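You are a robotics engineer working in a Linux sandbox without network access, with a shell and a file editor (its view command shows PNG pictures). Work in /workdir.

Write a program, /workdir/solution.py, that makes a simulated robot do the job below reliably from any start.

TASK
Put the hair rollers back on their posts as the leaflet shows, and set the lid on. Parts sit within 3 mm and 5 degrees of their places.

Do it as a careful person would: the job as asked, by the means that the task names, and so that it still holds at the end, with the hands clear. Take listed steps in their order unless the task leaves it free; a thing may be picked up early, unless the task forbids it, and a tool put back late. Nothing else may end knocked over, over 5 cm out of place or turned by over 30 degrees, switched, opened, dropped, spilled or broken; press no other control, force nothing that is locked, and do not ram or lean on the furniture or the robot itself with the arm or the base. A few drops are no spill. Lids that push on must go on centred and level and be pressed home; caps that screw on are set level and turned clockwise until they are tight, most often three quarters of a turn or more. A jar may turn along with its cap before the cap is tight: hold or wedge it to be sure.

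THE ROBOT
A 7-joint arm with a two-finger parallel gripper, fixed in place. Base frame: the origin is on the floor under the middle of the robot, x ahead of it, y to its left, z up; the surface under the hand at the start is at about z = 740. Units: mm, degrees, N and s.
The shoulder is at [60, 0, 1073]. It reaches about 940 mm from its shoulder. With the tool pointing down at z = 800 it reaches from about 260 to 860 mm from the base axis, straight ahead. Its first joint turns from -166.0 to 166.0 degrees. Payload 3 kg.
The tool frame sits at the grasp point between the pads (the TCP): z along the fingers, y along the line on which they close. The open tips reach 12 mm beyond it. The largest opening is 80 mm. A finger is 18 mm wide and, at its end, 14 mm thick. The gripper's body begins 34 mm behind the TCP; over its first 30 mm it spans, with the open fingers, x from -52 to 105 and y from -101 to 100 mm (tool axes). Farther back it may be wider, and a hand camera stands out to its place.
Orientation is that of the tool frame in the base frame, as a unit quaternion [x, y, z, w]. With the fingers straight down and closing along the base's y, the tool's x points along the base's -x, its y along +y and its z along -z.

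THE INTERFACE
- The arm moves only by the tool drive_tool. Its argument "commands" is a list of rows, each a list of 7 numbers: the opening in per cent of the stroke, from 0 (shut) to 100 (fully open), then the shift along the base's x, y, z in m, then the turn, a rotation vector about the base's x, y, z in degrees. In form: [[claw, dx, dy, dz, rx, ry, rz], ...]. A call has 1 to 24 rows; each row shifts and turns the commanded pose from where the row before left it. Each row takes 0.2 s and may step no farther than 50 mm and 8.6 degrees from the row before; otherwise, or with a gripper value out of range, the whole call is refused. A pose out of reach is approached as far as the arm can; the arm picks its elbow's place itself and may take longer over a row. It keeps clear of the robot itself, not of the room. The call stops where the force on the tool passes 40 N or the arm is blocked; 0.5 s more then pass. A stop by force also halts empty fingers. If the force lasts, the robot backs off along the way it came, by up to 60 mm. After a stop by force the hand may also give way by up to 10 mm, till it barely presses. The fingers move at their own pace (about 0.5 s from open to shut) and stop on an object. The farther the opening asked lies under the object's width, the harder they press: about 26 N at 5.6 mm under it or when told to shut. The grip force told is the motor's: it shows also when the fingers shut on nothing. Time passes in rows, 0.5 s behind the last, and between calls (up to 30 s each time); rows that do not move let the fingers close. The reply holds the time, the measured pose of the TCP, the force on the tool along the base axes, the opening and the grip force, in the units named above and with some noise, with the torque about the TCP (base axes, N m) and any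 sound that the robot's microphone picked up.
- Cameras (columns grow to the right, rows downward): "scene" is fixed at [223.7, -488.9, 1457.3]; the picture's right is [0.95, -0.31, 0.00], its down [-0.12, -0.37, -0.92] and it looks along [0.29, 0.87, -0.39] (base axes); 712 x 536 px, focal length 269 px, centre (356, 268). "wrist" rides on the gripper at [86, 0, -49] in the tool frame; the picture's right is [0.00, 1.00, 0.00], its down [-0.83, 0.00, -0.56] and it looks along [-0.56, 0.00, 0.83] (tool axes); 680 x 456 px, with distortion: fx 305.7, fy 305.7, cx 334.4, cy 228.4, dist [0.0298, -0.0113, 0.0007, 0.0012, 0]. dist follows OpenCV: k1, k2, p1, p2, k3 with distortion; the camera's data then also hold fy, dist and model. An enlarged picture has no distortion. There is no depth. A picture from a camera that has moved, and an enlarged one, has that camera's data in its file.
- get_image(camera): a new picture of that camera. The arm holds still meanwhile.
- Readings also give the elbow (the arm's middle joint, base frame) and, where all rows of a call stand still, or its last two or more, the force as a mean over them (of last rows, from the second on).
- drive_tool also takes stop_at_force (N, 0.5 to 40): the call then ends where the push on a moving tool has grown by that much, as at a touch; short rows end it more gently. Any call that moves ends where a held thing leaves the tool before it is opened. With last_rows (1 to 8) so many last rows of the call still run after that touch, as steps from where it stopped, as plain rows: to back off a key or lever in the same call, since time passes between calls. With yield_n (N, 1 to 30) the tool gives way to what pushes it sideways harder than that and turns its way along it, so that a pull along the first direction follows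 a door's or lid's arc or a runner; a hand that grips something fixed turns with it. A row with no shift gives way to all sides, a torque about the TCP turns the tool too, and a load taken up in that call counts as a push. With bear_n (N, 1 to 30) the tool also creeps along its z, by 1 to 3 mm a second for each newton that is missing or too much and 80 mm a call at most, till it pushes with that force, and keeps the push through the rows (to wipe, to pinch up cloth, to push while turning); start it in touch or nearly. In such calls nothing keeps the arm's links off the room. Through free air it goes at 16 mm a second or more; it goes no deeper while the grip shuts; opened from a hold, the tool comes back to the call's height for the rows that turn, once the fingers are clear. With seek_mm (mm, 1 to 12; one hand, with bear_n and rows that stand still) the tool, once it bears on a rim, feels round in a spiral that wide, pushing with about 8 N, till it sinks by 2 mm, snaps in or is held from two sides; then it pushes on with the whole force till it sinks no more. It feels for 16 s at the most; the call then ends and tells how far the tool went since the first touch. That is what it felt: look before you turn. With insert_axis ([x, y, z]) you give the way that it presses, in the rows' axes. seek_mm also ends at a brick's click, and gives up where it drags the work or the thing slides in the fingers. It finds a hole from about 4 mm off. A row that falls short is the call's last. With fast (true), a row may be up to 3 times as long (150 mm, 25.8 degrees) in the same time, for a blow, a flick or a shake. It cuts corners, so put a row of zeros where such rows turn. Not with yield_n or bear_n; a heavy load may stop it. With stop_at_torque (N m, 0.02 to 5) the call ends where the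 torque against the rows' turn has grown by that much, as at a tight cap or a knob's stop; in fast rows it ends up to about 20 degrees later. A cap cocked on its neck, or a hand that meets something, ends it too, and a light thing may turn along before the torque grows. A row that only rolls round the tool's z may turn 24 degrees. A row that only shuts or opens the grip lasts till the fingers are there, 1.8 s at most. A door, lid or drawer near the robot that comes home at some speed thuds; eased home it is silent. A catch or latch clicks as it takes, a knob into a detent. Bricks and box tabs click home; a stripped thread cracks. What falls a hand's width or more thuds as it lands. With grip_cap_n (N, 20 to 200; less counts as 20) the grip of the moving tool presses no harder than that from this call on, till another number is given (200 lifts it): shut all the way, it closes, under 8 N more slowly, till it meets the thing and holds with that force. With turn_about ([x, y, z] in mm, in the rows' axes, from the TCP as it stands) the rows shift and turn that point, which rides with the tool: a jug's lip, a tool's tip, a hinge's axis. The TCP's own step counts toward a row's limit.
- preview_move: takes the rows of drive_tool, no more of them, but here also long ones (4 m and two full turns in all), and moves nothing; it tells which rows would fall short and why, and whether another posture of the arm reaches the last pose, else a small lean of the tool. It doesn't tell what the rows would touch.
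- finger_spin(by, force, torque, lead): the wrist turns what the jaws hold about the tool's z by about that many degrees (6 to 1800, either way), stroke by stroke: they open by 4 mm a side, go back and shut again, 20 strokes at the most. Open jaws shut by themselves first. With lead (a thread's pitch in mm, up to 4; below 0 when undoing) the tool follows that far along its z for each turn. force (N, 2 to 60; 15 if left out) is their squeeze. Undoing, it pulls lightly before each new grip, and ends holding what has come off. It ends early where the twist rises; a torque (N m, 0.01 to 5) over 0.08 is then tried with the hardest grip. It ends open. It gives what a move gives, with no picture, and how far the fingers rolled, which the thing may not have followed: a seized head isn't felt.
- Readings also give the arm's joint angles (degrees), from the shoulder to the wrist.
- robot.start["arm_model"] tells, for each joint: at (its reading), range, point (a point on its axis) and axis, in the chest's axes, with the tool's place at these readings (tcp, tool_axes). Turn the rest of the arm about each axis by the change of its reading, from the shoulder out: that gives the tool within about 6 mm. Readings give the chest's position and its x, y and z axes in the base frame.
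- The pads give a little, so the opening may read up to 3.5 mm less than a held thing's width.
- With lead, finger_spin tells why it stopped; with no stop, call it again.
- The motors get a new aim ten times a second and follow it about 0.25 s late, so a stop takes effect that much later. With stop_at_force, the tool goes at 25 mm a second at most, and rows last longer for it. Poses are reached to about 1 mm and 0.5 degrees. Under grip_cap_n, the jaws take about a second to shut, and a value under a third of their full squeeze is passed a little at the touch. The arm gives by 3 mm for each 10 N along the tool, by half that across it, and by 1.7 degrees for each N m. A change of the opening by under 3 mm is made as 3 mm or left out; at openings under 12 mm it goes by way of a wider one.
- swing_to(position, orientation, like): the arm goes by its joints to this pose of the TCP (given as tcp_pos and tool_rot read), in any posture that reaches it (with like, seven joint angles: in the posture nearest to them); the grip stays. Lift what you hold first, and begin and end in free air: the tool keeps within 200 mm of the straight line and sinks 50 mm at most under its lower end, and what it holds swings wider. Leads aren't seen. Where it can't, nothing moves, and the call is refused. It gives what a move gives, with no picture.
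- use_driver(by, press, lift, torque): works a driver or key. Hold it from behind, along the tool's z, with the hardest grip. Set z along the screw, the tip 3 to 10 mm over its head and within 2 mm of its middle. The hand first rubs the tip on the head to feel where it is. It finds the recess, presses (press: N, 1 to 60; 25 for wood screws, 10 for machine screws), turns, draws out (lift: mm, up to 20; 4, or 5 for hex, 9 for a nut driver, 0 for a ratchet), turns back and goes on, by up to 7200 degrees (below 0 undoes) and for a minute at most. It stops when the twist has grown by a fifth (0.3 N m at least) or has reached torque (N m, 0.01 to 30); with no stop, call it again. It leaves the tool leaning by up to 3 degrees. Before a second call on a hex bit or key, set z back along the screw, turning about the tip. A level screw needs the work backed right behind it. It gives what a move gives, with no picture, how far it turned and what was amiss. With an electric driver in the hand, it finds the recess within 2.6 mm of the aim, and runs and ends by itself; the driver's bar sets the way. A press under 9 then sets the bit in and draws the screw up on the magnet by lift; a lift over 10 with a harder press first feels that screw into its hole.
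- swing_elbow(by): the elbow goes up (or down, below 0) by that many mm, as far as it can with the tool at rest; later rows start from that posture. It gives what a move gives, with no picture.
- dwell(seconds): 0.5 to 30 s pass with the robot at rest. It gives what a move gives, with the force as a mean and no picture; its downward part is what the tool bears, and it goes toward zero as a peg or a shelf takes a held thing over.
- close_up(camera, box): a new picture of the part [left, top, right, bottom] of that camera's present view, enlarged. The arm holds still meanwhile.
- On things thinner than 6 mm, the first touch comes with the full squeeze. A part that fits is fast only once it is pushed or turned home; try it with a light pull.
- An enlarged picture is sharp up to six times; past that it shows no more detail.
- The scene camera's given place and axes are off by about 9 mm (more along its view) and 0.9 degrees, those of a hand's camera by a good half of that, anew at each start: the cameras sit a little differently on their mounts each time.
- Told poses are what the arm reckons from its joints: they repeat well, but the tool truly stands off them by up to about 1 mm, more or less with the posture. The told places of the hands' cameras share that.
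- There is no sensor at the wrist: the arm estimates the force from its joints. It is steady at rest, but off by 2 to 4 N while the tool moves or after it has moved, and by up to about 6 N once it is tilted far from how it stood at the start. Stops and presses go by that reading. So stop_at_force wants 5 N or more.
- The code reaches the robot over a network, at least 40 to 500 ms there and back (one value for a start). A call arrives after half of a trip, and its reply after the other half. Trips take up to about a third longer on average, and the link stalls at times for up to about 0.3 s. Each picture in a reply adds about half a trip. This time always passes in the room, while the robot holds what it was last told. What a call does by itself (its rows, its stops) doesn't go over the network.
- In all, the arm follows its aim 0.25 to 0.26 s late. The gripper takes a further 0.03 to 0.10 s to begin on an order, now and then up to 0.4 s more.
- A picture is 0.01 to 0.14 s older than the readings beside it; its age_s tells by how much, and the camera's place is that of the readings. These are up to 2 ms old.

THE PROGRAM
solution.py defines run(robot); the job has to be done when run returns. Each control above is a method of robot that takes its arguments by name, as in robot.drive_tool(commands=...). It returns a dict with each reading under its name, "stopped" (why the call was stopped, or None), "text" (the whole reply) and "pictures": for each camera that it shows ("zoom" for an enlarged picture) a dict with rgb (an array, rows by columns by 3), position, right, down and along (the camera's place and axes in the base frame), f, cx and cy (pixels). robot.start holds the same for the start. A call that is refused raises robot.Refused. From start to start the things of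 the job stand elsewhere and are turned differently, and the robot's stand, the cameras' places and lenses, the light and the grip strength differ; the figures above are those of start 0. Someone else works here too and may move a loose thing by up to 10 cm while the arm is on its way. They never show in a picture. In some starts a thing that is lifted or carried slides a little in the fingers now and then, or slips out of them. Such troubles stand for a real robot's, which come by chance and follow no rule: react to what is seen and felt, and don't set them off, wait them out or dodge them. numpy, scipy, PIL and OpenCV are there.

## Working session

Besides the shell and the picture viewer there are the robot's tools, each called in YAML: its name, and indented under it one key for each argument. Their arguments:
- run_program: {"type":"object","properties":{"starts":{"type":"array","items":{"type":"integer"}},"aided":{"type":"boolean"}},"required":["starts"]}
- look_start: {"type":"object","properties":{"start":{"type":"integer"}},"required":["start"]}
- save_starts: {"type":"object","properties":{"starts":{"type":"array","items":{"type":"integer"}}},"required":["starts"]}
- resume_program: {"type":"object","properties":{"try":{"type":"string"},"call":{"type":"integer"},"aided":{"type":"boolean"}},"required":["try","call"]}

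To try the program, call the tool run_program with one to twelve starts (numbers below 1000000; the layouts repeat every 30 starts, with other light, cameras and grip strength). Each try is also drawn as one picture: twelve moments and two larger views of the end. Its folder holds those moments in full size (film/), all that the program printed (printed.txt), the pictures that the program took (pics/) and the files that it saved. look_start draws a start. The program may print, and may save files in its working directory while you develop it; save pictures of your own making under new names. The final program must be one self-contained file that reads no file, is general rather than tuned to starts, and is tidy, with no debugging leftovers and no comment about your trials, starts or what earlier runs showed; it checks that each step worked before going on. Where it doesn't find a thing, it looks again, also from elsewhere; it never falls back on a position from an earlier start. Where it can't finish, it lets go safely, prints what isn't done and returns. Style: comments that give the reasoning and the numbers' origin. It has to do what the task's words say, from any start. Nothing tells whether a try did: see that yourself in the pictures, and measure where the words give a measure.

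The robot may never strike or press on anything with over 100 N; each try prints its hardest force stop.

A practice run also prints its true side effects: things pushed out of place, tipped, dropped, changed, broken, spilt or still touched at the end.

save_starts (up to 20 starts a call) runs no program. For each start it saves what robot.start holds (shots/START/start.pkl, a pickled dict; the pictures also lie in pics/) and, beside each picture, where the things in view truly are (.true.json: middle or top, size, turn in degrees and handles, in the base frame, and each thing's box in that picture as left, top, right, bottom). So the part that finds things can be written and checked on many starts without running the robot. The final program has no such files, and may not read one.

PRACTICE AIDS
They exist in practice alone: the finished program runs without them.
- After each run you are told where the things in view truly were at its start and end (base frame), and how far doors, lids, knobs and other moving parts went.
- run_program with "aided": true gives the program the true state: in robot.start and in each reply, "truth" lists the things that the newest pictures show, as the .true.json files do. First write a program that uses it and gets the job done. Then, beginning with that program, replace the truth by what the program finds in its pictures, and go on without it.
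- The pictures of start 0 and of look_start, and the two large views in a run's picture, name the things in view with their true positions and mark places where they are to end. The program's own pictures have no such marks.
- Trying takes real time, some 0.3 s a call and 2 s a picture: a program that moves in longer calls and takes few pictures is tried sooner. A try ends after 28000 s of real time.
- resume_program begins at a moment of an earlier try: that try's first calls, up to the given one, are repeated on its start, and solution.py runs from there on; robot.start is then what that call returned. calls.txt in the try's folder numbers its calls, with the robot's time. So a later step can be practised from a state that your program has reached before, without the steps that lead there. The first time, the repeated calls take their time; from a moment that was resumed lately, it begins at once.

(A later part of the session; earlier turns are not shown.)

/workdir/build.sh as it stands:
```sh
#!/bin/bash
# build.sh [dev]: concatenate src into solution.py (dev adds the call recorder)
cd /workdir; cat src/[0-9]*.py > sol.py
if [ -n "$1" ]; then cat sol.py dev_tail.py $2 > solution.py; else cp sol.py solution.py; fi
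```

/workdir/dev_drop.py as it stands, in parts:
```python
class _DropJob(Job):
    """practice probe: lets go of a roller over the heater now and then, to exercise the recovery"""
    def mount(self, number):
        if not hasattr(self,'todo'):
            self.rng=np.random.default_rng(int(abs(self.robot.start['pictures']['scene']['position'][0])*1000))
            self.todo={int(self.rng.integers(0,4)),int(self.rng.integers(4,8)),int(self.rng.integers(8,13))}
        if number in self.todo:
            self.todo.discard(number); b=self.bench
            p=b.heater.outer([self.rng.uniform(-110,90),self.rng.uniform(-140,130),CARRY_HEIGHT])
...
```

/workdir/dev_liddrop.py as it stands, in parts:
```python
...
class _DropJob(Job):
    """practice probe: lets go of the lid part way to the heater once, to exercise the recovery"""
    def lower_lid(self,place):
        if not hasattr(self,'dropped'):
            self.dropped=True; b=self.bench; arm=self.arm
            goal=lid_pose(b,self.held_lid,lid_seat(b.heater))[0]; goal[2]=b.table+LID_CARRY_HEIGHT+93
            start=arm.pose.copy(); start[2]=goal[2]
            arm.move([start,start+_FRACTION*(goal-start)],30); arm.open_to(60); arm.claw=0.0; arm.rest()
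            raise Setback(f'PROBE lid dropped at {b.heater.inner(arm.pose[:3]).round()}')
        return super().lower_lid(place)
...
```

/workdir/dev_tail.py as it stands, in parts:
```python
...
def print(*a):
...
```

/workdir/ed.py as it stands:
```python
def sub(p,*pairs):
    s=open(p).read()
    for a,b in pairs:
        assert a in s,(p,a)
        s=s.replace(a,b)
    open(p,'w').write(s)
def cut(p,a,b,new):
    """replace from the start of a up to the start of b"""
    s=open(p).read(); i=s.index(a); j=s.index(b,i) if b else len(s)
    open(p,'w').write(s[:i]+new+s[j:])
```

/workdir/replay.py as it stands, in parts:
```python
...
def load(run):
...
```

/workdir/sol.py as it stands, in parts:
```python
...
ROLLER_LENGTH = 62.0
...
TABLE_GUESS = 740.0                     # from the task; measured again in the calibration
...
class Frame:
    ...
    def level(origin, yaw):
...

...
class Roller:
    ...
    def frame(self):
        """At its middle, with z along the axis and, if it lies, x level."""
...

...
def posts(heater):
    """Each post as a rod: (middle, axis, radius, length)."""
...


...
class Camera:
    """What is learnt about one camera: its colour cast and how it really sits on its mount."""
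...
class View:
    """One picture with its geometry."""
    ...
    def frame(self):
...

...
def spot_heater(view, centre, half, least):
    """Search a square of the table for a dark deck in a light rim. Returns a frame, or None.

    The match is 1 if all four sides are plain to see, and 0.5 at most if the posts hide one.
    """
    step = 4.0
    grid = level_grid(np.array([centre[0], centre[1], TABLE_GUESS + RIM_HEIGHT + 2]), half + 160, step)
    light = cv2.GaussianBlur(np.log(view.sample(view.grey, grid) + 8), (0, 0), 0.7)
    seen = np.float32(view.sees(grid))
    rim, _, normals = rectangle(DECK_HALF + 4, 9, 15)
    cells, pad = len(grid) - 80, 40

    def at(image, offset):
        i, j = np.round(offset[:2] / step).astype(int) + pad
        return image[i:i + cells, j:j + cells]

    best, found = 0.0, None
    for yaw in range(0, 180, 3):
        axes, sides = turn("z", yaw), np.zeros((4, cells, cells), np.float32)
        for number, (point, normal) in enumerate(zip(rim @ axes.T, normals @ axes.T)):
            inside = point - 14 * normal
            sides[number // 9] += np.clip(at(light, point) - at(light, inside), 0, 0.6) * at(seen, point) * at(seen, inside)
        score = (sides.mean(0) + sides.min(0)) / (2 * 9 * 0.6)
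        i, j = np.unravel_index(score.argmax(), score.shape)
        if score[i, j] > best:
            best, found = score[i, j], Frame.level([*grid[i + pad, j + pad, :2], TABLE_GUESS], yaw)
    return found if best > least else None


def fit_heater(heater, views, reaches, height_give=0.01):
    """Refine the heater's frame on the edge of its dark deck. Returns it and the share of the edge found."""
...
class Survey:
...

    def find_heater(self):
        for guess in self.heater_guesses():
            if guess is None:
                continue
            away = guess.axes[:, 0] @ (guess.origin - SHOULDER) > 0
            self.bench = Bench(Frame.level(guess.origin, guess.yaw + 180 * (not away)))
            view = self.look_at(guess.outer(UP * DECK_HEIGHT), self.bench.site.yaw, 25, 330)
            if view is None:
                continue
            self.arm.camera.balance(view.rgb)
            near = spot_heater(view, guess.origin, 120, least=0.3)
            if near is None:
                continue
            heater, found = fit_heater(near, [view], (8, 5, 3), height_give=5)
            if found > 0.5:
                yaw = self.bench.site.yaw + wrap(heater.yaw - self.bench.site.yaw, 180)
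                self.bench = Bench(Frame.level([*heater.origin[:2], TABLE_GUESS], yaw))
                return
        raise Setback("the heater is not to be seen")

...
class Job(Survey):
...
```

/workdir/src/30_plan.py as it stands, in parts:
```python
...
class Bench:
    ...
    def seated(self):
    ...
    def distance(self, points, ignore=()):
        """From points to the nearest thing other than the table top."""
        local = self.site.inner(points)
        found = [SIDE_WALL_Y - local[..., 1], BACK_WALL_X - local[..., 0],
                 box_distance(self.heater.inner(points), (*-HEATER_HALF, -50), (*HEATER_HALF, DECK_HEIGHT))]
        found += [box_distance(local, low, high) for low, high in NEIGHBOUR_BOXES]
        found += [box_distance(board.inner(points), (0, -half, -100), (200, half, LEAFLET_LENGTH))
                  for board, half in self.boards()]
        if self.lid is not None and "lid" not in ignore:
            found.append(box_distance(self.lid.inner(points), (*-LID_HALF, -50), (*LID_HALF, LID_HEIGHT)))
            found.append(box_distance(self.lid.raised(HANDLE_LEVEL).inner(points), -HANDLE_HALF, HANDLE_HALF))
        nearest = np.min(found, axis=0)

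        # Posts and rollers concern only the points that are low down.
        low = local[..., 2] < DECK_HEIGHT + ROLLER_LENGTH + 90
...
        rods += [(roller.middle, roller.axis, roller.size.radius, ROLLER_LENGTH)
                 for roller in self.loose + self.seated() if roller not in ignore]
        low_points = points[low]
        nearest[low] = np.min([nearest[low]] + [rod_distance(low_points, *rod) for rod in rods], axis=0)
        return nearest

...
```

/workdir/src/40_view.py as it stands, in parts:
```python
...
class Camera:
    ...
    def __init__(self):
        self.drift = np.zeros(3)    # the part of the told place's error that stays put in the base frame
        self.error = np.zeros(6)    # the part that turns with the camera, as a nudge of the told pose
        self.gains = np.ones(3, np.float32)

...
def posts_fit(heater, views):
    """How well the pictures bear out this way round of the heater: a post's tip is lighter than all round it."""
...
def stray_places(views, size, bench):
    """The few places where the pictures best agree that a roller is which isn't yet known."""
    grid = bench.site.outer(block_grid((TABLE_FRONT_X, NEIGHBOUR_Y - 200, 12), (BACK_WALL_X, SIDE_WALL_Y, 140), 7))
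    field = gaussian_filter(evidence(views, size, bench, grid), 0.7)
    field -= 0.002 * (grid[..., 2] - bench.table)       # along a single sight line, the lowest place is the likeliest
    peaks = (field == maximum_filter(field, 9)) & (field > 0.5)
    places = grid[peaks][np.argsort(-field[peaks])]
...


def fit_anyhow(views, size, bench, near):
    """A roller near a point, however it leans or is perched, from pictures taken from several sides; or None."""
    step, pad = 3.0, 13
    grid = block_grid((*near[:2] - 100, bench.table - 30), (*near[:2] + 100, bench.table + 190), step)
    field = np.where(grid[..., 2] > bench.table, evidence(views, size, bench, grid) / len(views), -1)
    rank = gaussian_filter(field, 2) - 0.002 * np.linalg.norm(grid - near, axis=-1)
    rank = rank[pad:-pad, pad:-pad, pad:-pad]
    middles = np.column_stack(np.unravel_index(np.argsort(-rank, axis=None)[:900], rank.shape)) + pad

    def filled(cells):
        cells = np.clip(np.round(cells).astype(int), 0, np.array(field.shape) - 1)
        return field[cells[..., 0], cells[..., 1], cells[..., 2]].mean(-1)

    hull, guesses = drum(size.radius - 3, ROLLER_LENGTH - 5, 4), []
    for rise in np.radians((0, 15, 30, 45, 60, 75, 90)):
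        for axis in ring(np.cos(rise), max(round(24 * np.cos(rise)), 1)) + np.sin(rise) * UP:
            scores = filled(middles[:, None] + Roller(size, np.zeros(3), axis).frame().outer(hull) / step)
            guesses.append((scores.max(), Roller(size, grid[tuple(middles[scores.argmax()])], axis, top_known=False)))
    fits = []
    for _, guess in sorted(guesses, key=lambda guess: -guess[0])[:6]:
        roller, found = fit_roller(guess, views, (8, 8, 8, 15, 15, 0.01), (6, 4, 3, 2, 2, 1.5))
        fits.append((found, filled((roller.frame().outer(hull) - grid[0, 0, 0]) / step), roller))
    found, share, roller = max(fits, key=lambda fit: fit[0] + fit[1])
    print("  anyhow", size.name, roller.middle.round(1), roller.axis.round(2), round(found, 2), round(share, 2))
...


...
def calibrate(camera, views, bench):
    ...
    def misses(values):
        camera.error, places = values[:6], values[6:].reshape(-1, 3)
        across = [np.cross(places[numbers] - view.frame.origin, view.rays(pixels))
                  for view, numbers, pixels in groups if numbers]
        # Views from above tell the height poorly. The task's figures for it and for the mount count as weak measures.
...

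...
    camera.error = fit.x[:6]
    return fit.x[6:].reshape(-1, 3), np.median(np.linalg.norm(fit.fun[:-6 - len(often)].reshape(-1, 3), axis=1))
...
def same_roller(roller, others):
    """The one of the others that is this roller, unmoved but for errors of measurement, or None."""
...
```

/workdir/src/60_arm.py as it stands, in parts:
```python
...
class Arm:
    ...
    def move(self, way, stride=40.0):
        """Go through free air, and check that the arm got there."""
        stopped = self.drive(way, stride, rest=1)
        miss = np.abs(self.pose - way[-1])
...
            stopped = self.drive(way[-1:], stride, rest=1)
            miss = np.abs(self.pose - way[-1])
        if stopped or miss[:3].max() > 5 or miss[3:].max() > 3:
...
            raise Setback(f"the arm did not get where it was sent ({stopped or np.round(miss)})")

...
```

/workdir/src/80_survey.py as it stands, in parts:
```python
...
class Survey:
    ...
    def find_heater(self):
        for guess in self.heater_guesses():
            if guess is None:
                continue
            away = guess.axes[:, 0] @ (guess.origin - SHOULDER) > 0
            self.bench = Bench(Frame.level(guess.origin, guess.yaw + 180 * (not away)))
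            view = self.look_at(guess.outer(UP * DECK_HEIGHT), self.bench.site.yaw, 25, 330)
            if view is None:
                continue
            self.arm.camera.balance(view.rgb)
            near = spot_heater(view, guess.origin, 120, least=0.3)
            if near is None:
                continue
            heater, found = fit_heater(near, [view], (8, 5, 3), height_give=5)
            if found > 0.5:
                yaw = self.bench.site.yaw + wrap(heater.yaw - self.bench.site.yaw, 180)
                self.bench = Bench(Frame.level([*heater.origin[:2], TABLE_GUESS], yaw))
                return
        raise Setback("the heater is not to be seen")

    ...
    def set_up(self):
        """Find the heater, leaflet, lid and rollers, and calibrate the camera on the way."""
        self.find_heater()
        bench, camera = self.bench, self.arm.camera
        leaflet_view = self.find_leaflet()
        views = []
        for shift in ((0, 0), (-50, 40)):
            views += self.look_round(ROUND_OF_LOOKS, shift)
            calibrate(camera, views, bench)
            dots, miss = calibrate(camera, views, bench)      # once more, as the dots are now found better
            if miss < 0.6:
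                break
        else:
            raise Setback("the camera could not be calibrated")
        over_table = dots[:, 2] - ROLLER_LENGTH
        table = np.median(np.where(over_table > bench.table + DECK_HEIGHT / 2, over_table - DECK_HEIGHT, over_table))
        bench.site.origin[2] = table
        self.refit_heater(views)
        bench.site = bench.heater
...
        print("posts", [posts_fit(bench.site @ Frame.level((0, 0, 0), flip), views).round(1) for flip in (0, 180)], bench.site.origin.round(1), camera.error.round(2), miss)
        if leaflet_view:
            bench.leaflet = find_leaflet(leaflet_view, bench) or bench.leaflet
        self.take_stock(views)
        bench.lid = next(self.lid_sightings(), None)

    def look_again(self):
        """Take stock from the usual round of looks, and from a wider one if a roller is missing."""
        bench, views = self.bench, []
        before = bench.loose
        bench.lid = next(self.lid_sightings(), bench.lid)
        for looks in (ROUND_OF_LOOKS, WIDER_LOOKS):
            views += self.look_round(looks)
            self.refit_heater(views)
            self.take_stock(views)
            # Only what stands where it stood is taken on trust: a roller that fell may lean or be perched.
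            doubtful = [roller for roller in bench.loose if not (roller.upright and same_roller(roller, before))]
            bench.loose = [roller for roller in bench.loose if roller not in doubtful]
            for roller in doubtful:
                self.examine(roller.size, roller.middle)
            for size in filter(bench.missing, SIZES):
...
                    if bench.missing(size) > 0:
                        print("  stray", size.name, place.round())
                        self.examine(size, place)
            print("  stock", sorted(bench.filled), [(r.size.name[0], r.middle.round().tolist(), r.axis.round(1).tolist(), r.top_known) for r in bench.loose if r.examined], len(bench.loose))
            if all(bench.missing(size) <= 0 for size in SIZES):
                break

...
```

```bash
cd /workdir && grep -h " posts " runs/019*/out.txt runs/022*/out.txt runs/024*/out.txt | sed 's/np.float32//g' | awk '{print $3,$4}' | tr '\n' ' '; python3 - <<'EOF'
from ed import *
sub('src/30_plan.py',('''        rods = posts(self.heater) + [(roller.middle, roller.axis, roller.size.radius, ROLLER_LENGTH)
                                     for roller in self.loose + self.seated() if roller not in ignore]
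''','''        rods = [] if "posts" in ignore else posts(self.heater)
        rods += [(roller.middle, roller.axis, roller.size.radius, ROLLER_LENGTH)
                 for roller in self.loose + self.seated() if roller not in ignore]
'''))
sub('src/40_view.py',('''    return places[bench.distance(places) > 5][:3]       # this rules out the rollers printed on the leaflet''',
'''    return list(places[bench.distance(places, ["posts"]) > 5][:3])      # this rules out those printed on the leaflet'''),
('''    return roller if found > 0.3 and share > 0.25 and bench.distance(roller.middle[None])[0] > 5 else None''',
'''    apart = bench.distance(roller.middle[None], ["posts"])[0] > 5      # it may have fallen over a post
    return roller if found > 0.3 and share > 0.25 and apart else None'''),
('''        return np.r_[np.vstack(across).ravel(), 0.25 * (places[:, 2] - ROLLER_LENGTH - TABLE_GUESS),
                     0.1 * values[:6] / [5, 5, 5, 0.5, 0.5, 0.5]]

    fit = least_squares(misses, np.r_[camera.error, np.ravel([dots[n] for n in often])], loss="cauchy", f_scale=0.5)
''','''        return np.r_[np.vstack(across).ravel(), 0.25 * (places - guesses)[:, 2], 0.1 * values[:6] / np.repeat([5, 0.5], 3)]

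    guesses = np.array([dots[n] for n in often])
    fit = least_squares(misses, np.r_[camera.error, guesses.ravel()], loss="cauchy", f_scale=0.5)
'''))
sub('src/80_survey.py',('''        bench.heater = max((bench.site @ Frame.level((0, 0, 0), flip) for flip in (0, 180)),
                           key=lambda heater: posts_fit(heater, views))
''','''        # The leaflet shows the thick posts at the back; the right way round fits better by about 5.
        flipped = bench.site @ Frame.level((0, 0, 0), 180)
        if posts_fit(flipped, views) > posts_fit(bench.site, views) + 1.5:
            bench.heater = flipped
'''),
('''                for place in stray_places(views, size, bench):
''','''                lost = [old.middle for old in before if old.size is size and not same_roller(old, bench.loose)]
                for place in lost + stray_places(views, size, bench):
'''))
sub('src/60_arm.py',('''        if not stopped and (miss[:3].max() > 2.5 or miss[3:].max() > 1.5) and miss.max() < 30:
''','''        free = not stopped and np.linalg.norm(self.force) < 12
        if free and (miss[:3].max() > 2.5 or miss[3:].max() > 1.5) and miss.max() < 30:
'''),('self.tangled = not stopped','self.tangled = free'))
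EOF
sed -i 's/^_FRACTION=0.35/_FRACTION=0.35; _MAX_CALLS=250/' dev_liddrop.py; ./build.sh dev dev_liddrop.py; python3 -c "import sol"
```

```text
[(8.7), (3.8)] [(9.4), (3.8)] [(9.3), (3.2)] the rollers [(8.1), (3.3)] [(9.2), (3.7)] the rollers [(9.6), (3.7)] the rollers [(9.5), (3.9)] the rollers [(9.6), (3.8)] [(8.4), (3.6)] the rollers [(9.7), (3.8)] [(8.6), (3.7)] the rollers [(8.1), (3.6)] [(8.9), (3.4)] [(8.6), (3.7)] the rollers [(8.8), (3.4)] [(9.7), (3.8)] the rollers [(8.6), (3.9)] the rollers [(8.8), (3.7)] the rollers [(8.6), (3.6)] the rollers [(9.7), (4.5)] the rollers [(9.5), (3.9)] the rollers [(9.4), (3.8)] the rollers [(9.0), (3.6)] the rollers 
```

resume_program:
  try: "024_start140"
  call: 275

```text
start 140: the program ran to its end; ended at 878 s after 112 calls; force stops 0; side effects: none; picture: runs/028_start140/film.png
truly, at the start (base frame, mm): large hair roller middle [414.0, 267.0, 771.0], turned 105.0 degrees; large hair roller middle [498.0, 25.0, 771.0], turned 57.0 degrees; large hair roller middle [659.0, 161.0, 771.0], turned 97.0 degrees; large hair roller middle [908.0, 131.0, 771.0], turned 57.0 degrees; medium hair roller middle [502.0, 185.0, 771.0], turned 112.0 degrees; medium hair roller middle [697.0, 15.0, 771.0], turned 61.0 degrees; medium hair roller middle [801.0, 153.0, 771.0], turned -13.0 degrees; medium hair roller middle [792.0, 45.0, 755.0], turned 124.0 degrees; small hair roller middle [457.0, 101.0, 771.0], turned -111.0 degrees; small hair roller middle [606.0, 167.0, 771.0], turned 71.0 degrees; small hair roller middle [607.0, 89.0, 771.0], turned 87.0 degrees; small hair roller middle [638.0, 42.0, 771.0], turned 63.0 degrees; small hair roller middle [718.0, 126.0, 752.0], turned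 -20.0 degrees; clear lid middle [656.0, 603.0, 789.0], turned -1.0 degrees; roller heater middle [635.0, 330.0, 784.0], turned -90.0 degrees; white pump middle [618.0, -80.0, 812.0], turned 90.0 degrees
truly, at the end (base frame, mm): large hair roller middle [687.0, 414.0, 812.0], turned 98.0 degrees; large hair roller middle [686.0, 357.0, 812.0], turned 115.0 degrees; large hair roller middle [687.0, 302.0, 812.0], turned -166.0 degrees; large hair roller middle [687.0, 246.0, 812.0], turned 125.0 degrees; medium hair roller middle [634.0, 414.0, 812.0], turned 127.0 degrees; medium hair roller middle [633.0, 301.0, 812.0], turned 167.0 degrees; medium hair roller middle [633.0, 358.0, 812.0], turned 9.0 degrees; medium hair roller middle [634.0, 246.0, 812.0], turned -174.0 degrees; small hair roller middle [585.0, 420.0, 812.0], turned -91.0 degrees; small hair roller middle [585.0, 284.0, 812.0], turned 64.0 degrees; small hair roller middle [585.0, 375.0, 812.0], turned -172.0 degrees; small hair roller middle [586.0, 330.0, 812.0], turned 116.0 degrees; small hair roller middle [585.0, 240.0, 812.0], turned -76.0 degrees; clear lid middle [635.0, 329.0, 823.0], turned 90.0 degrees; roller heater middle [635.0, 330.0, 784.0], turned -90.0 degrees; screw collar middle [524.0, -70.0, 748.0], turned 90.0 degrees
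171 s;   44 Setback: PROBE lid dropped at [ 13. 179. 214.] |  112 Done: the rollers are on their posts and the lid is on.
```

```bash
cd /workdir && cut -c1-200 runs/$(ls runs | tail -1)/out.txt | head -40
```

```text
  18   refit [ 1.2 -1.  -0. ] 0.4 0.69
  18 posts [np.float32(1.6), np.float32(1.5)] [635.1 329.7 740. ] [ 0.4  -0.53 10.15  0.38  0.28 -0.33] 0.03140027242353765
  25   refit [ 0.1 -0.2 -0. ] -0.0 0.57
  33  lid at [273.8 -21.  -33.1] [-90.7   0.   -0. ]
  36  lid [-0.4  0.1  0. ] 1.0 [656. 603. 834. 179.  32.   0.] 20.0
  44 Setback: PROBE lid dropped at [ 13. 179. 214.]
  56  lid at [146.1 -26.   11.9] [57.  26.8  0.4]
  58  lid [ 0.  -0.4  0. ] 0.93 [683. 511. 869.  57.  -8.  -0.] 60.4
  65   in hand [-0.1 -0.2 -5.1] [-0.  0. -0.] 0.23
  67   set [575.4 589.5 833.   90.5 -35.3  -0. ] 15.1 [-0.2  0.1 15.1 -0.  -0.2 -0.2] [ 0.6 -1.3 -1.5]
  68   in hand [-0.   3.8 -4.8] [-0. -0. -0.] 0.19
  70   set [575.4 589.5 833.   90.5 -35.3  -0. ] 1.1 [-0.  -0.6  1.1 -0.   0.   0.1] [-1.3 -1.8  6.4]
  77   refit [-0.2  0.2  0. ] -0.0 0.58
  85  lid at [259.9  59.5 -33. ] [-89.7  -0.    0. ]
  87  lid [-0.1  0.2 -0. ] 0.99 [576. 590. 834.   0.   0.   0.] 20.0
  95   in hand [-0.2  0.3  0.5] [-0. -0. -0.] 0.83
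  97   set [634.8 329.7 866.8  90.2   0.4   0. ] 14.4 [ 1.   0.5 14.4  0.2  0.1  0.2] [ 0.5 -1.6 -1.4]
  98   in hand [ 0.1  0.1 -0. ] [ 0. -0.  0.] 0.87
 100   set [634.9 329.6 866.9  90.2   0.4   0. ] 1.3 [ 0.6  0.1  1.3 -0.3  0.  -0.1] [1.9 0.  5.2]
 111  lid at [-0.2 -0.4  1.1] [-0.5  0.   0. ]
 112 Done: the rollers are on their posts and the lid is on.
```

```bash
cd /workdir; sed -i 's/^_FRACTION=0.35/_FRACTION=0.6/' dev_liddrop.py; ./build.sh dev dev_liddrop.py
```

```text
(no output)
```

resume_program:
  try: "024_start140"
  call: 275

```text
start 140: the program ran to its end; ended at 889 s after 116 calls; force stops 0; side effects: none; picture: runs/029_start140/film.png
truly, at the start (base frame, mm): large hair roller middle [414.0, 267.0, 771.0], turned 105.0 degrees; large hair roller middle [498.0, 25.0, 771.0], turned 57.0 degrees; large hair roller middle [659.0, 161.0, 771.0], turned 97.0 degrees; large hair roller middle [908.0, 131.0, 771.0], turned 57.0 degrees; medium hair roller middle [502.0, 185.0, 771.0], turned 112.0 degrees; medium hair roller middle [697.0, 15.0, 771.0], turned 61.0 degrees; medium hair roller middle [801.0, 153.0, 771.0], turned -13.0 degrees; medium hair roller middle [792.0, 45.0, 755.0], turned 124.0 degrees; small hair roller middle [457.0, 101.0, 771.0], turned -111.0 degrees; small hair roller middle [606.0, 167.0, 771.0], turned 71.0 degrees; small hair roller middle [607.0, 89.0, 771.0], turned 87.0 degrees; small hair roller middle [638.0, 42.0, 771.0], turned 63.0 degrees; small hair roller middle [718.0, 126.0, 752.0], turned -20.0 degrees; clear lid middle [656.0, 603.0, 789.0], turned -1.0 degrees; roller heater middle [635.0, 330.0, 784.0], turned -90.0 degrees; white pump middle [618.0, -80.0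, 812.0], turned 90.0 degrees
truly, at the end (base frame, mm): large hair roller middle [687.0, 414.0, 812.0], turned 98.0 degrees; large hair roller middle [687.0, 358.0, 812.0], turned 116.0 degrees; large hair roller middle [686.0, 301.0, 812.0], turned -166.0 degrees; large hair roller middle [686.0, 246.0, 812.0], turned 125.0 degrees; medium hair roller middle [634.0, 414.0, 812.0], turned 126.0 degrees; medium hair roller middle [633.0, 301.0, 812.0], turned 167.0 degrees; medium hair roller middle [634.0, 357.0, 812.0], turned 9.0 degrees; medium hair roller middle [634.0, 246.0, 812.0], turned -174.0 degrees; small hair roller middle [586.0, 420.0, 812.0], turned -72.0 degrees; small hair roller middle [585.0, 284.0, 812.0], turned 64.0 degrees; small hair roller middle [585.0, 375.0, 812.0], turned 174.0 degrees; small hair roller middle [586.0, 330.0, 812.0], turned 116.0 degrees; small hair roller middle [585.0, 240.0, 812.0], turned -76.0 degrees; clear lid middle [636.0, 330.0, 823.0], turned -90.0 degrees; roller heater middle [635.0, 330.0, 784.0], turned -90.0 degrees; screw collar middle [524.0, -70.0, 748.0], turned 90.0 degrees
204 s;   44 Setback: PROBE lid dropped at [  8. 109. 214.] |  116 Done: the rollers are on their posts and the lid is on.
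```

```bash
cd /workdir && cut -c1-200 runs/$(ls runs | tail -1)/out.txt | sed -n 5,36p
```

```text
  36  lid [-0.2  0.2 -0. ] 1.0 [656. 603. 834. 179.  32.   0.] 20.0
  44 Setback: PROBE lid dropped at [  8. 109. 214.]
  56  lid at [151.1  16.   25.5] [48.  -0.4 29.2]
  59  lid [ 0.2  0.  -0. ] 0.94 [585. 511. 881. -42.  -4.   0.] 20.0
  68   in hand [-0.  -0.4  0.6] [ 0. -0. -0.] 0.87
  70   set [535.1 589.5 832.  180.1  24.9  -0.3] 13.8 [ 0.3  0.4 13.8  0.1  0.3  0.2] [ 1.1 -1.2 -2. ]
  71   in hand [ 0.  -0.  -0.2] [-0.  0. -0.] 0.91
  73   set [535.1 589.5 832.2 180.1  24.9  -0.3] 1.7 [-0.5 -0.   1.7  0.1  0.3  0.3] [ 1.  -3.4  6.8]
  81   refit [-0.2  0.2 -0. ] 0.0 0.57
  89  lid at [259.4 100.6 -33.5] [-89.8   0.    0. ]
  91  lid [0.2 0.  0. ] 0.97 [534. 589. 834.   0.  -0.   0.] 20.0
  99   in hand [-0.6  0.1  0.4] [-0. -0. -0.] 0.88
 101   set [634.9 330.6 866.5  90.    0.2   0. ] 14.8 [ 0.4 -0.2 14.8  0.2  0.1  0.2] [ 1.5 -1.1 -2.4]
 102   in hand [ 0.2  0.  -0.2] [0. 0. 0.] 0.87
 104   set [635.  330.4 866.7  90.    0.2   0. ] 0.4 [ 0.9  0.5  0.5  0.2 -0.1 -0.1] [-0.3 -2.1  6.7]
 115  lid at [ 0.1 -1.   0.5] [ 0.2  0.  -0. ]
 116 Done: the rollers are on their posts and the lid is on.
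```

```bash
cd /workdir && sed -i 's/^_FRACTION=0.6/_FRACTION=0.88/' dev_liddrop.py; ./build.sh dev dev_liddrop.py
```

```text
(no output)
```

resume_program:
  try: "024_start140"
  call: 275

```text
start 140: the program ran to its end; ended at 659 s after 18 calls; force stops 0; side effects: none; picture: runs/030_start140/film.png
truly, at the start (base frame, mm): large hair roller middle [414.0, 267.0, 771.0], turned 105.0 degrees; large hair roller middle [498.0, 25.0, 771.0], turned 57.0 degrees; large hair roller middle [659.0, 161.0, 771.0], turned 97.0 degrees; large hair roller middle [908.0, 131.0, 771.0], turned 57.0 degrees; medium hair roller middle [502.0, 185.0, 771.0], turned 112.0 degrees; medium hair roller middle [697.0, 15.0, 771.0], turned 61.0 degrees; medium hair roller middle [801.0, 153.0, 771.0], turned -13.0 degrees; medium hair roller middle [792.0, 45.0, 755.0], turned 124.0 degrees; small hair roller middle [457.0, 101.0, 771.0], turned -111.0 degrees; small hair roller middle [606.0, 167.0, 771.0], turned 71.0 degrees; small hair roller middle [607.0, 89.0, 771.0], turned 87.0 degrees; small hair roller middle [638.0, 42.0, 771.0], turned 63.0 degrees; small hair roller middle [718.0, 126.0, 752.0], turned -20.0 degrees; clear lid middle [656.0, 603.0, 789.0], turned -1.0 degrees; roller heater middle [635.0, 330.0, 784.0], turned -90.0 degrees; white pump middle [618.0, -80.0, 812.0], turned 90.0 degrees
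truly, at the end (base frame, mm): large hair roller middle [687.0, 414.0, 812.0], turned 98.0 degrees; large hair roller middle [687.0, 358.0, 812.0], turned 116.0 degrees; large hair roller middle [687.0, 302.0, 812.0], turned -166.0 degrees; large hair roller middle [686.0, 246.0, 812.0], turned 125.0 degrees; medium hair roller middle [634.0, 414.0, 812.0], turned 126.0 degrees; medium hair roller middle [633.0, 301.0, 812.0], turned 167.0 degrees; medium hair roller middle [633.0, 358.0, 812.0], turned 9.0 degrees; medium hair roller middle [634.0, 246.0, 812.0], turned -174.0 degrees; small hair roller middle [585.0, 421.0, 812.0], turned -89.0 degrees; small hair roller middle [585.0, 284.0, 812.0], turned 64.0 degrees; small hair roller middle [585.0, 375.0, 812.0], turned -172.0 degrees; small hair roller middle [586.0, 330.0, 812.0], turned 116.0 degrees; small hair roller middle [585.0, 240.0, 812.0], turned -76.0 degrees; clear lid middle [656.0, 603.0, 789.0], turned -1.0 degrees; pump spout middle [528.0, -282.0, 751.0], turned -15.0 degrees; screw collar middle [524.0, -202.0, 748.0], turned 90.0 degrees
.withdraw(); job.report()
                         ~~~~~~~~~~^^
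  File "solution.py", line 1762, in set_up
    self.find_heater()
    ~~~~~~~~~~~~~~~~^^
  File "solution.py", line 1717, in find_heater
    raise Setback("the heater is not to be seen")
<run_path>.Setback: the heater is not to be seen

19 s; Traceback (most recent call last):
  File "solution.py", line 2295, in
```

```bash
cd /workdir && cut -c1-200 runs/$(ls runs | tail -1)/out.txt | sed -n 5,30p
```

```text
  File "solution.py", line 2317, in _probe
    job=_DropJob(robot); job.set_up(); job.work(); job.withdraw(); job.report()
                         ~~~~~~~~~~^^
  File "solution.py", line 1762, in set_up
    self.find_heater()
    ~~~~~~~~~~~~~~~~^^
  File "solution.py", line 1717, in find_heater
    raise Setback("the heater is not to be seen")
<run_path>.Setback: the heater is not to be seen
```

```bash
cd /workdir && cat replay.py | head -40; cat > t_fh.py <<'EOF'
import sys,re,numpy as np,glob,json
src=open('sol.py').read().replace("    return found if best > least else None","    SC.append((round(float(best),2),least,found.origin[:2].round().tolist())); return found if best > least else None")
SC=[]; exec(src)
from PIL import Image
def pic(f):
    d=json.load(open(f[:-4]+'.json')); d['rgb']=np.array(Image.open(f).convert('RGB')); return d
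for f in sorted(glob.glob('runs/030_start140/pics/*.png'))[:12]:
    p=pic(f); v=View(p,Camera())
    spot_heater(v,(250,250) if 'scene' in f else v.frame.origin,650 if 'scene' in f else 550,0); print(f[-14:],SC[-1])
EOF
python3 t_fh.py 2>&1 | tail -14
```

```text
import pickle, cv2, numpy as np, glob
class End(Exception): pass
def load(run):
    st,log=pickle.load(open(f'runs/{run}/log.pkl','rb'))
    files=sorted(glob.glob(f'runs/{run}/pics/*.png'),key=lambda f:(int(f.split('/')[-1].split('_')[0]),f))
    for c,p in st['pictures'].items():
        p['file']=f'runs/{run}/pics/000_{c}.png'; p['rgb']=cv2.imread(p['file'])[...,::-1].copy()
    files=[f for f in files if '/000_' not in f]
    for nm,k,o in log:
        for c,p in o['pictures'].items(): p['file']=files.pop(0)
    return st,log
def full(p): return dict(p,rgb=cv2.imread(p['file'])[...,::-1].copy())
class Fake:
    Refused=type('Refused',(Exception,),{})
    def __init__(s,run,stop=None): s.run=run; s.start,s.log=load(run); s.n=0; s.stop=stop or len(s.log)
    def __getattr__(s,name):
        def call(**kw):
            if s.n>=s.stop: raise End('log over')
            nm,k,o=s.log[s.n]; s.n+=1
            if nm!=name: raise End(f'call {s.n}: {nm} logged, {name} asked')
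            o=dict(o); o['pictures']={c:full(p) for c,p in o['pictures'].items()}
            return o
        return call
def views(run,arm,only=None):
    """all wrist pictures of a run as {call number: View}"""
    st,log=load(run); out={}
    for n,(nm,k,o) in enumerate(log,1):
        if 'gripper_width' in o: arm.note(o)
        for c,p in o['pictures'].items():
            if only is None or n in only: out[n]=arm.view(full(p)); out[n].file=p['file']
    return out
/318_scene.png (0.61, 0, [628.0, 344.0])
/319_wrist.png (0.55, 0, [940.0, 263.0])
/321_wrist.png (0.6, 0, [637.0, 333.0])
/323_wrist.png (0.39, 0, [636.0, 346.0])
/326_wrist.png (0.35, 0, [678.0, 365.0])
/329_wrist.png (0.23, 0, [-422.0, 564.0])
/332_wrist.png (0.4, 0, [704.0, -286.0])
/335_wrist.png (0.34, 0, [627.0, -341.0])
```

```bash
cd /workdir && python3 - <<'EOF'
from ed import *
sub('dev_liddrop.py',('    def lower_lid(self,place):','''    def find_heater(self):
        g=globals(); f=g['fit_heater']
        def easy(*a,**k): h,s=f(*a,**k); return h,s+0.15
        g['fit_heater']=easy; super().find_heater(); g['fit_heater']=f
    def lower_lid(self,place):'''))
EOF
./build.sh dev dev_liddrop.py
```

```text
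(no output)
```

resume_program:
  try: "024_start140"
  call: 275

```text
start 140: the program ran to its end; ended at 659 s after 18 calls; force stops 0; side effects: none; picture: runs/031_start140/film.png
truly, at the start (base frame, mm): large hair roller middle [414.0, 267.0, 771.0], turned 105.0 degrees; large hair roller middle [498.0, 25.0, 771.0], turned 57.0 degrees; large hair roller middle [659.0, 161.0, 771.0], turned 97.0 degrees; large hair roller middle [908.0, 131.0, 771.0], turned 57.0 degrees; medium hair roller middle [502.0, 185.0, 771.0], turned 112.0 degrees; medium hair roller middle [697.0, 15.0, 771.0], turned 61.0 degrees; medium hair roller middle [801.0, 153.0, 771.0], turned -13.0 degrees; medium hair roller middle [792.0, 45.0, 755.0], turned 124.0 degrees; small hair roller middle [457.0, 101.0, 771.0], turned -111.0 degrees; small hair roller middle [606.0, 167.0, 771.0], turned 71.0 degrees; small hair roller middle [607.0, 89.0, 771.0], turned 87.0 degrees; small hair roller middle [638.0, 42.0, 771.0], turned 63.0 degrees; small hair roller middle [718.0, 126.0, 752.0], turned -20.0 degrees; clear lid middle [656.0, 603.0, 789.0], turned -1.0 degrees; roller heater middle [635.0, 330.0, 784.0], turned -90.0 degrees; white pump middle [618.0, -80.0, 812.0], turned 90.0 degrees
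truly, at the end (base frame, mm): large hair roller middle [687.0, 414.0, 812.0], turned 98.0 degrees; large hair roller middle [687.0, 358.0, 812.0], turned 116.0 degrees; large hair roller middle [687.0, 302.0, 812.0], turned -166.0 degrees; large hair roller middle [686.0, 246.0, 812.0], turned 125.0 degrees; medium hair roller middle [634.0, 414.0, 812.0], turned 126.0 degrees; medium hair roller middle [633.0, 301.0, 812.0], turned 167.0 degrees; medium hair roller middle [633.0, 358.0, 812.0], turned 9.0 degrees; medium hair roller middle [634.0, 246.0, 812.0], turned -174.0 degrees; small hair roller middle [585.0, 421.0, 812.0], turned -89.0 degrees; small hair roller middle [585.0, 284.0, 812.0], turned 64.0 degrees; small hair roller middle [585.0, 375.0, 812.0], turned -172.0 degrees; small hair roller middle [586.0, 330.0, 812.0], turned 116.0 degrees; small hair roller middle [585.0, 240.0, 812.0], turned -76.0 degrees; clear lid middle [656.0, 603.0, 789.0], turned -1.0 degrees; pump spout middle [528.0, -282.0, 751.0], turned -15.0 degrees; screw collar middle [524.0, -202.0, 748.0], turned 90.0 degrees
lution.py", line 2309, in find_heater
    g['fit_heater']=easy; super().find_heater(); g['fit_heater']=f
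                          ~~~~~~~~~~~~~~~~~~~^^
  File "solution.py", line 1717, in find_heater
    raise Setback("the heater is not to be seen")
<run_path>.Setback: the heater is not to be seen

19 s; Traceback (most recent call last):
  File "solution.py", line 2295, in
```

```bash
cd /workdir && cut -c1-200 runs/$(ls runs | tail -1)/out.txt | sed -n 5,30p
```

```text
  File "solution.py", line 2321, in _probe
    job=_DropJob(robot); job.set_up(); job.work(); job.withdraw(); job.report()
                         ~~~~~~~~~~^^
  File "solution.py", line 1762, in set_up
    self.find_heater()
    ~~~~~~~~~~~~~~~~^^
  File "solution.py", line 2309, in find_heater
    g['fit_heater']=easy; super().find_heater(); g['fit_heater']=f
                          ~~~~~~~~~~~~~~~~~~~^^
  File "solution.py", line 1717, in find_heater
    raise Setback("the heater is not to be seen")
<run_path>.Setback: the heater is not to be seen
```

```bash
cd /workdir && cat > t_fh.py <<'EOF'
import numpy as np,glob,json,pickle
from PIL import Image
src=open('sol.py').read().replace("    return found if best > least else None","    print('spot',round(float(best),2),least,found.origin[:2].round(),round(found.yaw)); return found if best > least else None").replace("            if found > 0.5:\n                yaw = self","            print('fit',found)\n            if found > 0.5:\n                yaw = self")
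exec(src)
run='031_start140'
st,log=pickle.load(open(f'runs/{run}/log.pkl','rb'))
files=sorted(glob.glob(f'runs/{run}/pics/*.png'),key=lambda f:int(f.split('/')[-1].split('_')[0]))
print([f.split('/')[-1] for f in files][-10:])
files=files[-sum(len(o['pictures']) for _,_,o in log):]
class R:
    Refused=KeyError; n=0
    def __getattr__(s,name):
        def call(**kw):
            nm,k,o=log[s.n]; s.n+=1; assert nm==name,(nm,name)
            for p in o['pictures'].values(): p['rgb']=np.array(Image.open(files.pop(0)).convert('RGB'))
            return o
        return call
r=R(); r.start=dict(st); r.start['pictures']={c:r.get_image(camera=c)['pictures'][c] for c in ('scene','wrist')}
try: Job(r).find_heater()
except Exception as e: print(repr(e))
EOF
python3 t_fh.py 2>&1 | tail -24
```

```text
['318_scene.png', '319_wrist.png', '321_wrist.png', '323_wrist.png', '326_wrist.png', '329_wrist.png', '332_wrist.png', '335_wrist.png']
spot 0.61 0.25 [628. 344.] 174
spot 0.57 0.3 [656. 336.] 3
fit 0.225
spot 0.58 0.42 [936. 260.] 87
spot 0.24 0.42 [638. 481.] 141
spot 0.27 0.42 [618. 408.] 93
spot 0.23 0.42 [-400.  531.] 54
spot 0.39 0.42 [ 694. -266.] 96
spot 0.35 0.42 [ 616. -334.] 159
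Setback('the heater is not to be seen')
```

```bash
cd /workdir && python3 - <<'EOF'
from ed import *
sub('src/80_survey.py',('''            near = spot_heater(view, guess.origin, 120, least=0.3)
            if near is None:
                continue
            heater, found = fit_heater(near, [view], (8, 5, 3), height_give=5)
''','''            starts = filter(None, (guess, spot_heater(view, guess.origin, 120, least=0.2)))
            fits = [fit_heater(start, [view], (12, 8, 5, 3), height_give=5) for start in starts]
            heater, found = max(fits, key=lambda fit: fit[1])
'''))
EOF
./build.sh dev dev_liddrop.py; python3 t_fh.py | tail -12
```

```text
['318_scene.png', '319_wrist.png', '321_wrist.png', '323_wrist.png', '326_wrist.png', '329_wrist.png', '332_wrist.png', '335_wrist.png']
spot 0.61 0.25 [628. 344.] 174
spot 0.57 0.2 [656. 336.] 3
fit 0.5125
```

resume_program:
  try: "024_start140"
  call: 275

```text
start 140: the program ran to its end; ended at 874 s after 112 calls; force stops 0; side effects: none; picture: runs/032_start140/film.png
truly, at the start (base frame, mm): large hair roller middle [414.0, 267.0, 771.0], turned 105.0 degrees; large hair roller middle [498.0, 25.0, 771.0], turned 57.0 degrees; large hair roller middle [659.0, 161.0, 771.0], turned 97.0 degrees; large hair roller middle [908.0, 131.0, 771.0], turned 57.0 degrees; medium hair roller middle [502.0, 185.0, 771.0], turned 112.0 degrees; medium hair roller middle [697.0, 15.0, 771.0], turned 61.0 degrees; medium hair roller middle [801.0, 153.0, 771.0], turned -13.0 degrees; medium hair roller middle [792.0, 45.0, 755.0], turned 124.0 degrees; small hair roller middle [457.0, 101.0, 771.0], turned -111.0 degrees; small hair roller middle [606.0, 167.0, 771.0], turned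 71.0 degrees; small hair roller middle [607.0, 89.0, 771.0], turned 87.0 degrees; small hair roller middle [638.0, 42.0, 771.0], turned 63.0 degrees; small hair roller middle [718.0, 126.0, 752.0], turned -20.0 degrees; clear lid middle [656.0, 603.0, 789.0], turned -1.0 degrees; roller heater middle [635.0, 330.0, 784.0], turned -90.0 degrees; white pump middle [618.0, -80.0, 812.0], turned 90.0 degrees
truly, at the end (base frame, mm): large hair roller middle [686.0, 414.0, 812.0], turned 109.0 degrees; large hair roller middle [687.0, 358.0, 812.0], turned 116.0 degrees; large hair roller middle [687.0, 302.0, 812.0], turned -166.0 degrees; large hair roller middle [686.0, 246.0, 812.0], turned 125.0 degrees; medium hair roller middle [634.0, 414.0, 812.0], turned 126.0 degrees; medium hair roller middle [633.0, 302.0, 812.0], turned 166.0 degrees; medium hair roller middle [633.0, 358.0, 812.0], turned 9.0 degrees; medium hair roller middle [634.0, 246.0, 812.0], turned -174.0 degrees; small hair roller middle [585.0, 419.0, 812.0], turned -87.0 degrees; small hair roller middle [584.0, 285.0, 812.0], turned 66.0 degrees; small hair roller middle [585.0, 375.0, 812.0], turned -172.0 degrees; small hair roller middle [586.0, 330.0, 812.0], turned 116.0 degrees; small hair roller middle [586.0, 240.0, 812.0], turned -86.0 degrees; clear lid middle [635.0, 330.0, 823.0], turned -90.0 degrees; roller heater middle [635.0, 330.0, 784.0], turned -90.0 degrees; screw collar middle [524.0, -70.0, 748.0], turned 90.0 degrees
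187 s;   44 Setback: PROBE lid dropped at [  1.  32. 213.] |  112 Done: the rollers are on their posts and the lid is on.
```

```bash
cd /workdir && cut -c1-200 runs/$(ls runs | tail -1)/out.txt | sed -n 5,30p
```

```text
  36  lid [-0.5 -0.3 -0. ] 1.0 [656. 603. 834. 180.  32.   0.] 20.0
  44 Setback: PROBE lid dropped at [  1.  32. 213.]
  55  lid at [65.9  9.8 18.8] [17.8  0.5 26. ]
  57  lid [0.3 0.2 0. ] 1.0 [614. 434. 877. 108.  11.   1.] 20.0
  65   in hand [-0.6 -0.   0.3] [ 0. -0.  0.] 0.67
  67   set [534.5 589.7 832.5   0.  -10.2  -0. ] 13.8 [-0.4  1.  13.8  0.5 -0.2  0.1] [ 0.3 -1.1 -1.3]
  68   in hand [-0.1 -0.   0.1] [-0. -0.  0.] 0.68
  70   set [534.7 589.7 832.5   0.  -10.2  -0. ] 1.5 [-0.   0.6  1.5  0.   0.   0.4] [ 0.6 -2.7  4.2]
  77   refit [-0.1  0.1 -0. ] -0.0 0.58
  85  lid at [260.3  99.5 -33.4] [-90.1   0.    0. ]
  87  lid [ 0.   0.2 -0. ] 0.99 [536. 590. 834.  -0.   0.  -0.] 20.0
  95   in hand [ 0.1 -0.2  0.1] [0. 0. 0.] 0.92
  97   set [635.1 330.5 867.1  90.1  -0.    0.5] 15.4 [ 0.4 -0.  15.4  0.1  0.   0. ] [ 0.  -0.3 -1.5]
  98   in hand [ 0.2  0.  -0.2] [ 0. -0. -0.] 0.83
 100   set [635.1 330.3 867.3  90.1  -0.    0.5] 0.5 [ 0.4  0.2  0.5  0.1 -0.1 -0.2] [-0.8 -2.1  6.3]
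 111  lid at [-0.3 -0.4  0.6] [-0.2  0.  -0. ]
 112 Done: the rollers are on their posts and the lid is on.
```

```bash
cd /workdir; ./build.sh dev dev_drop.py
```

```text
(no output)
```

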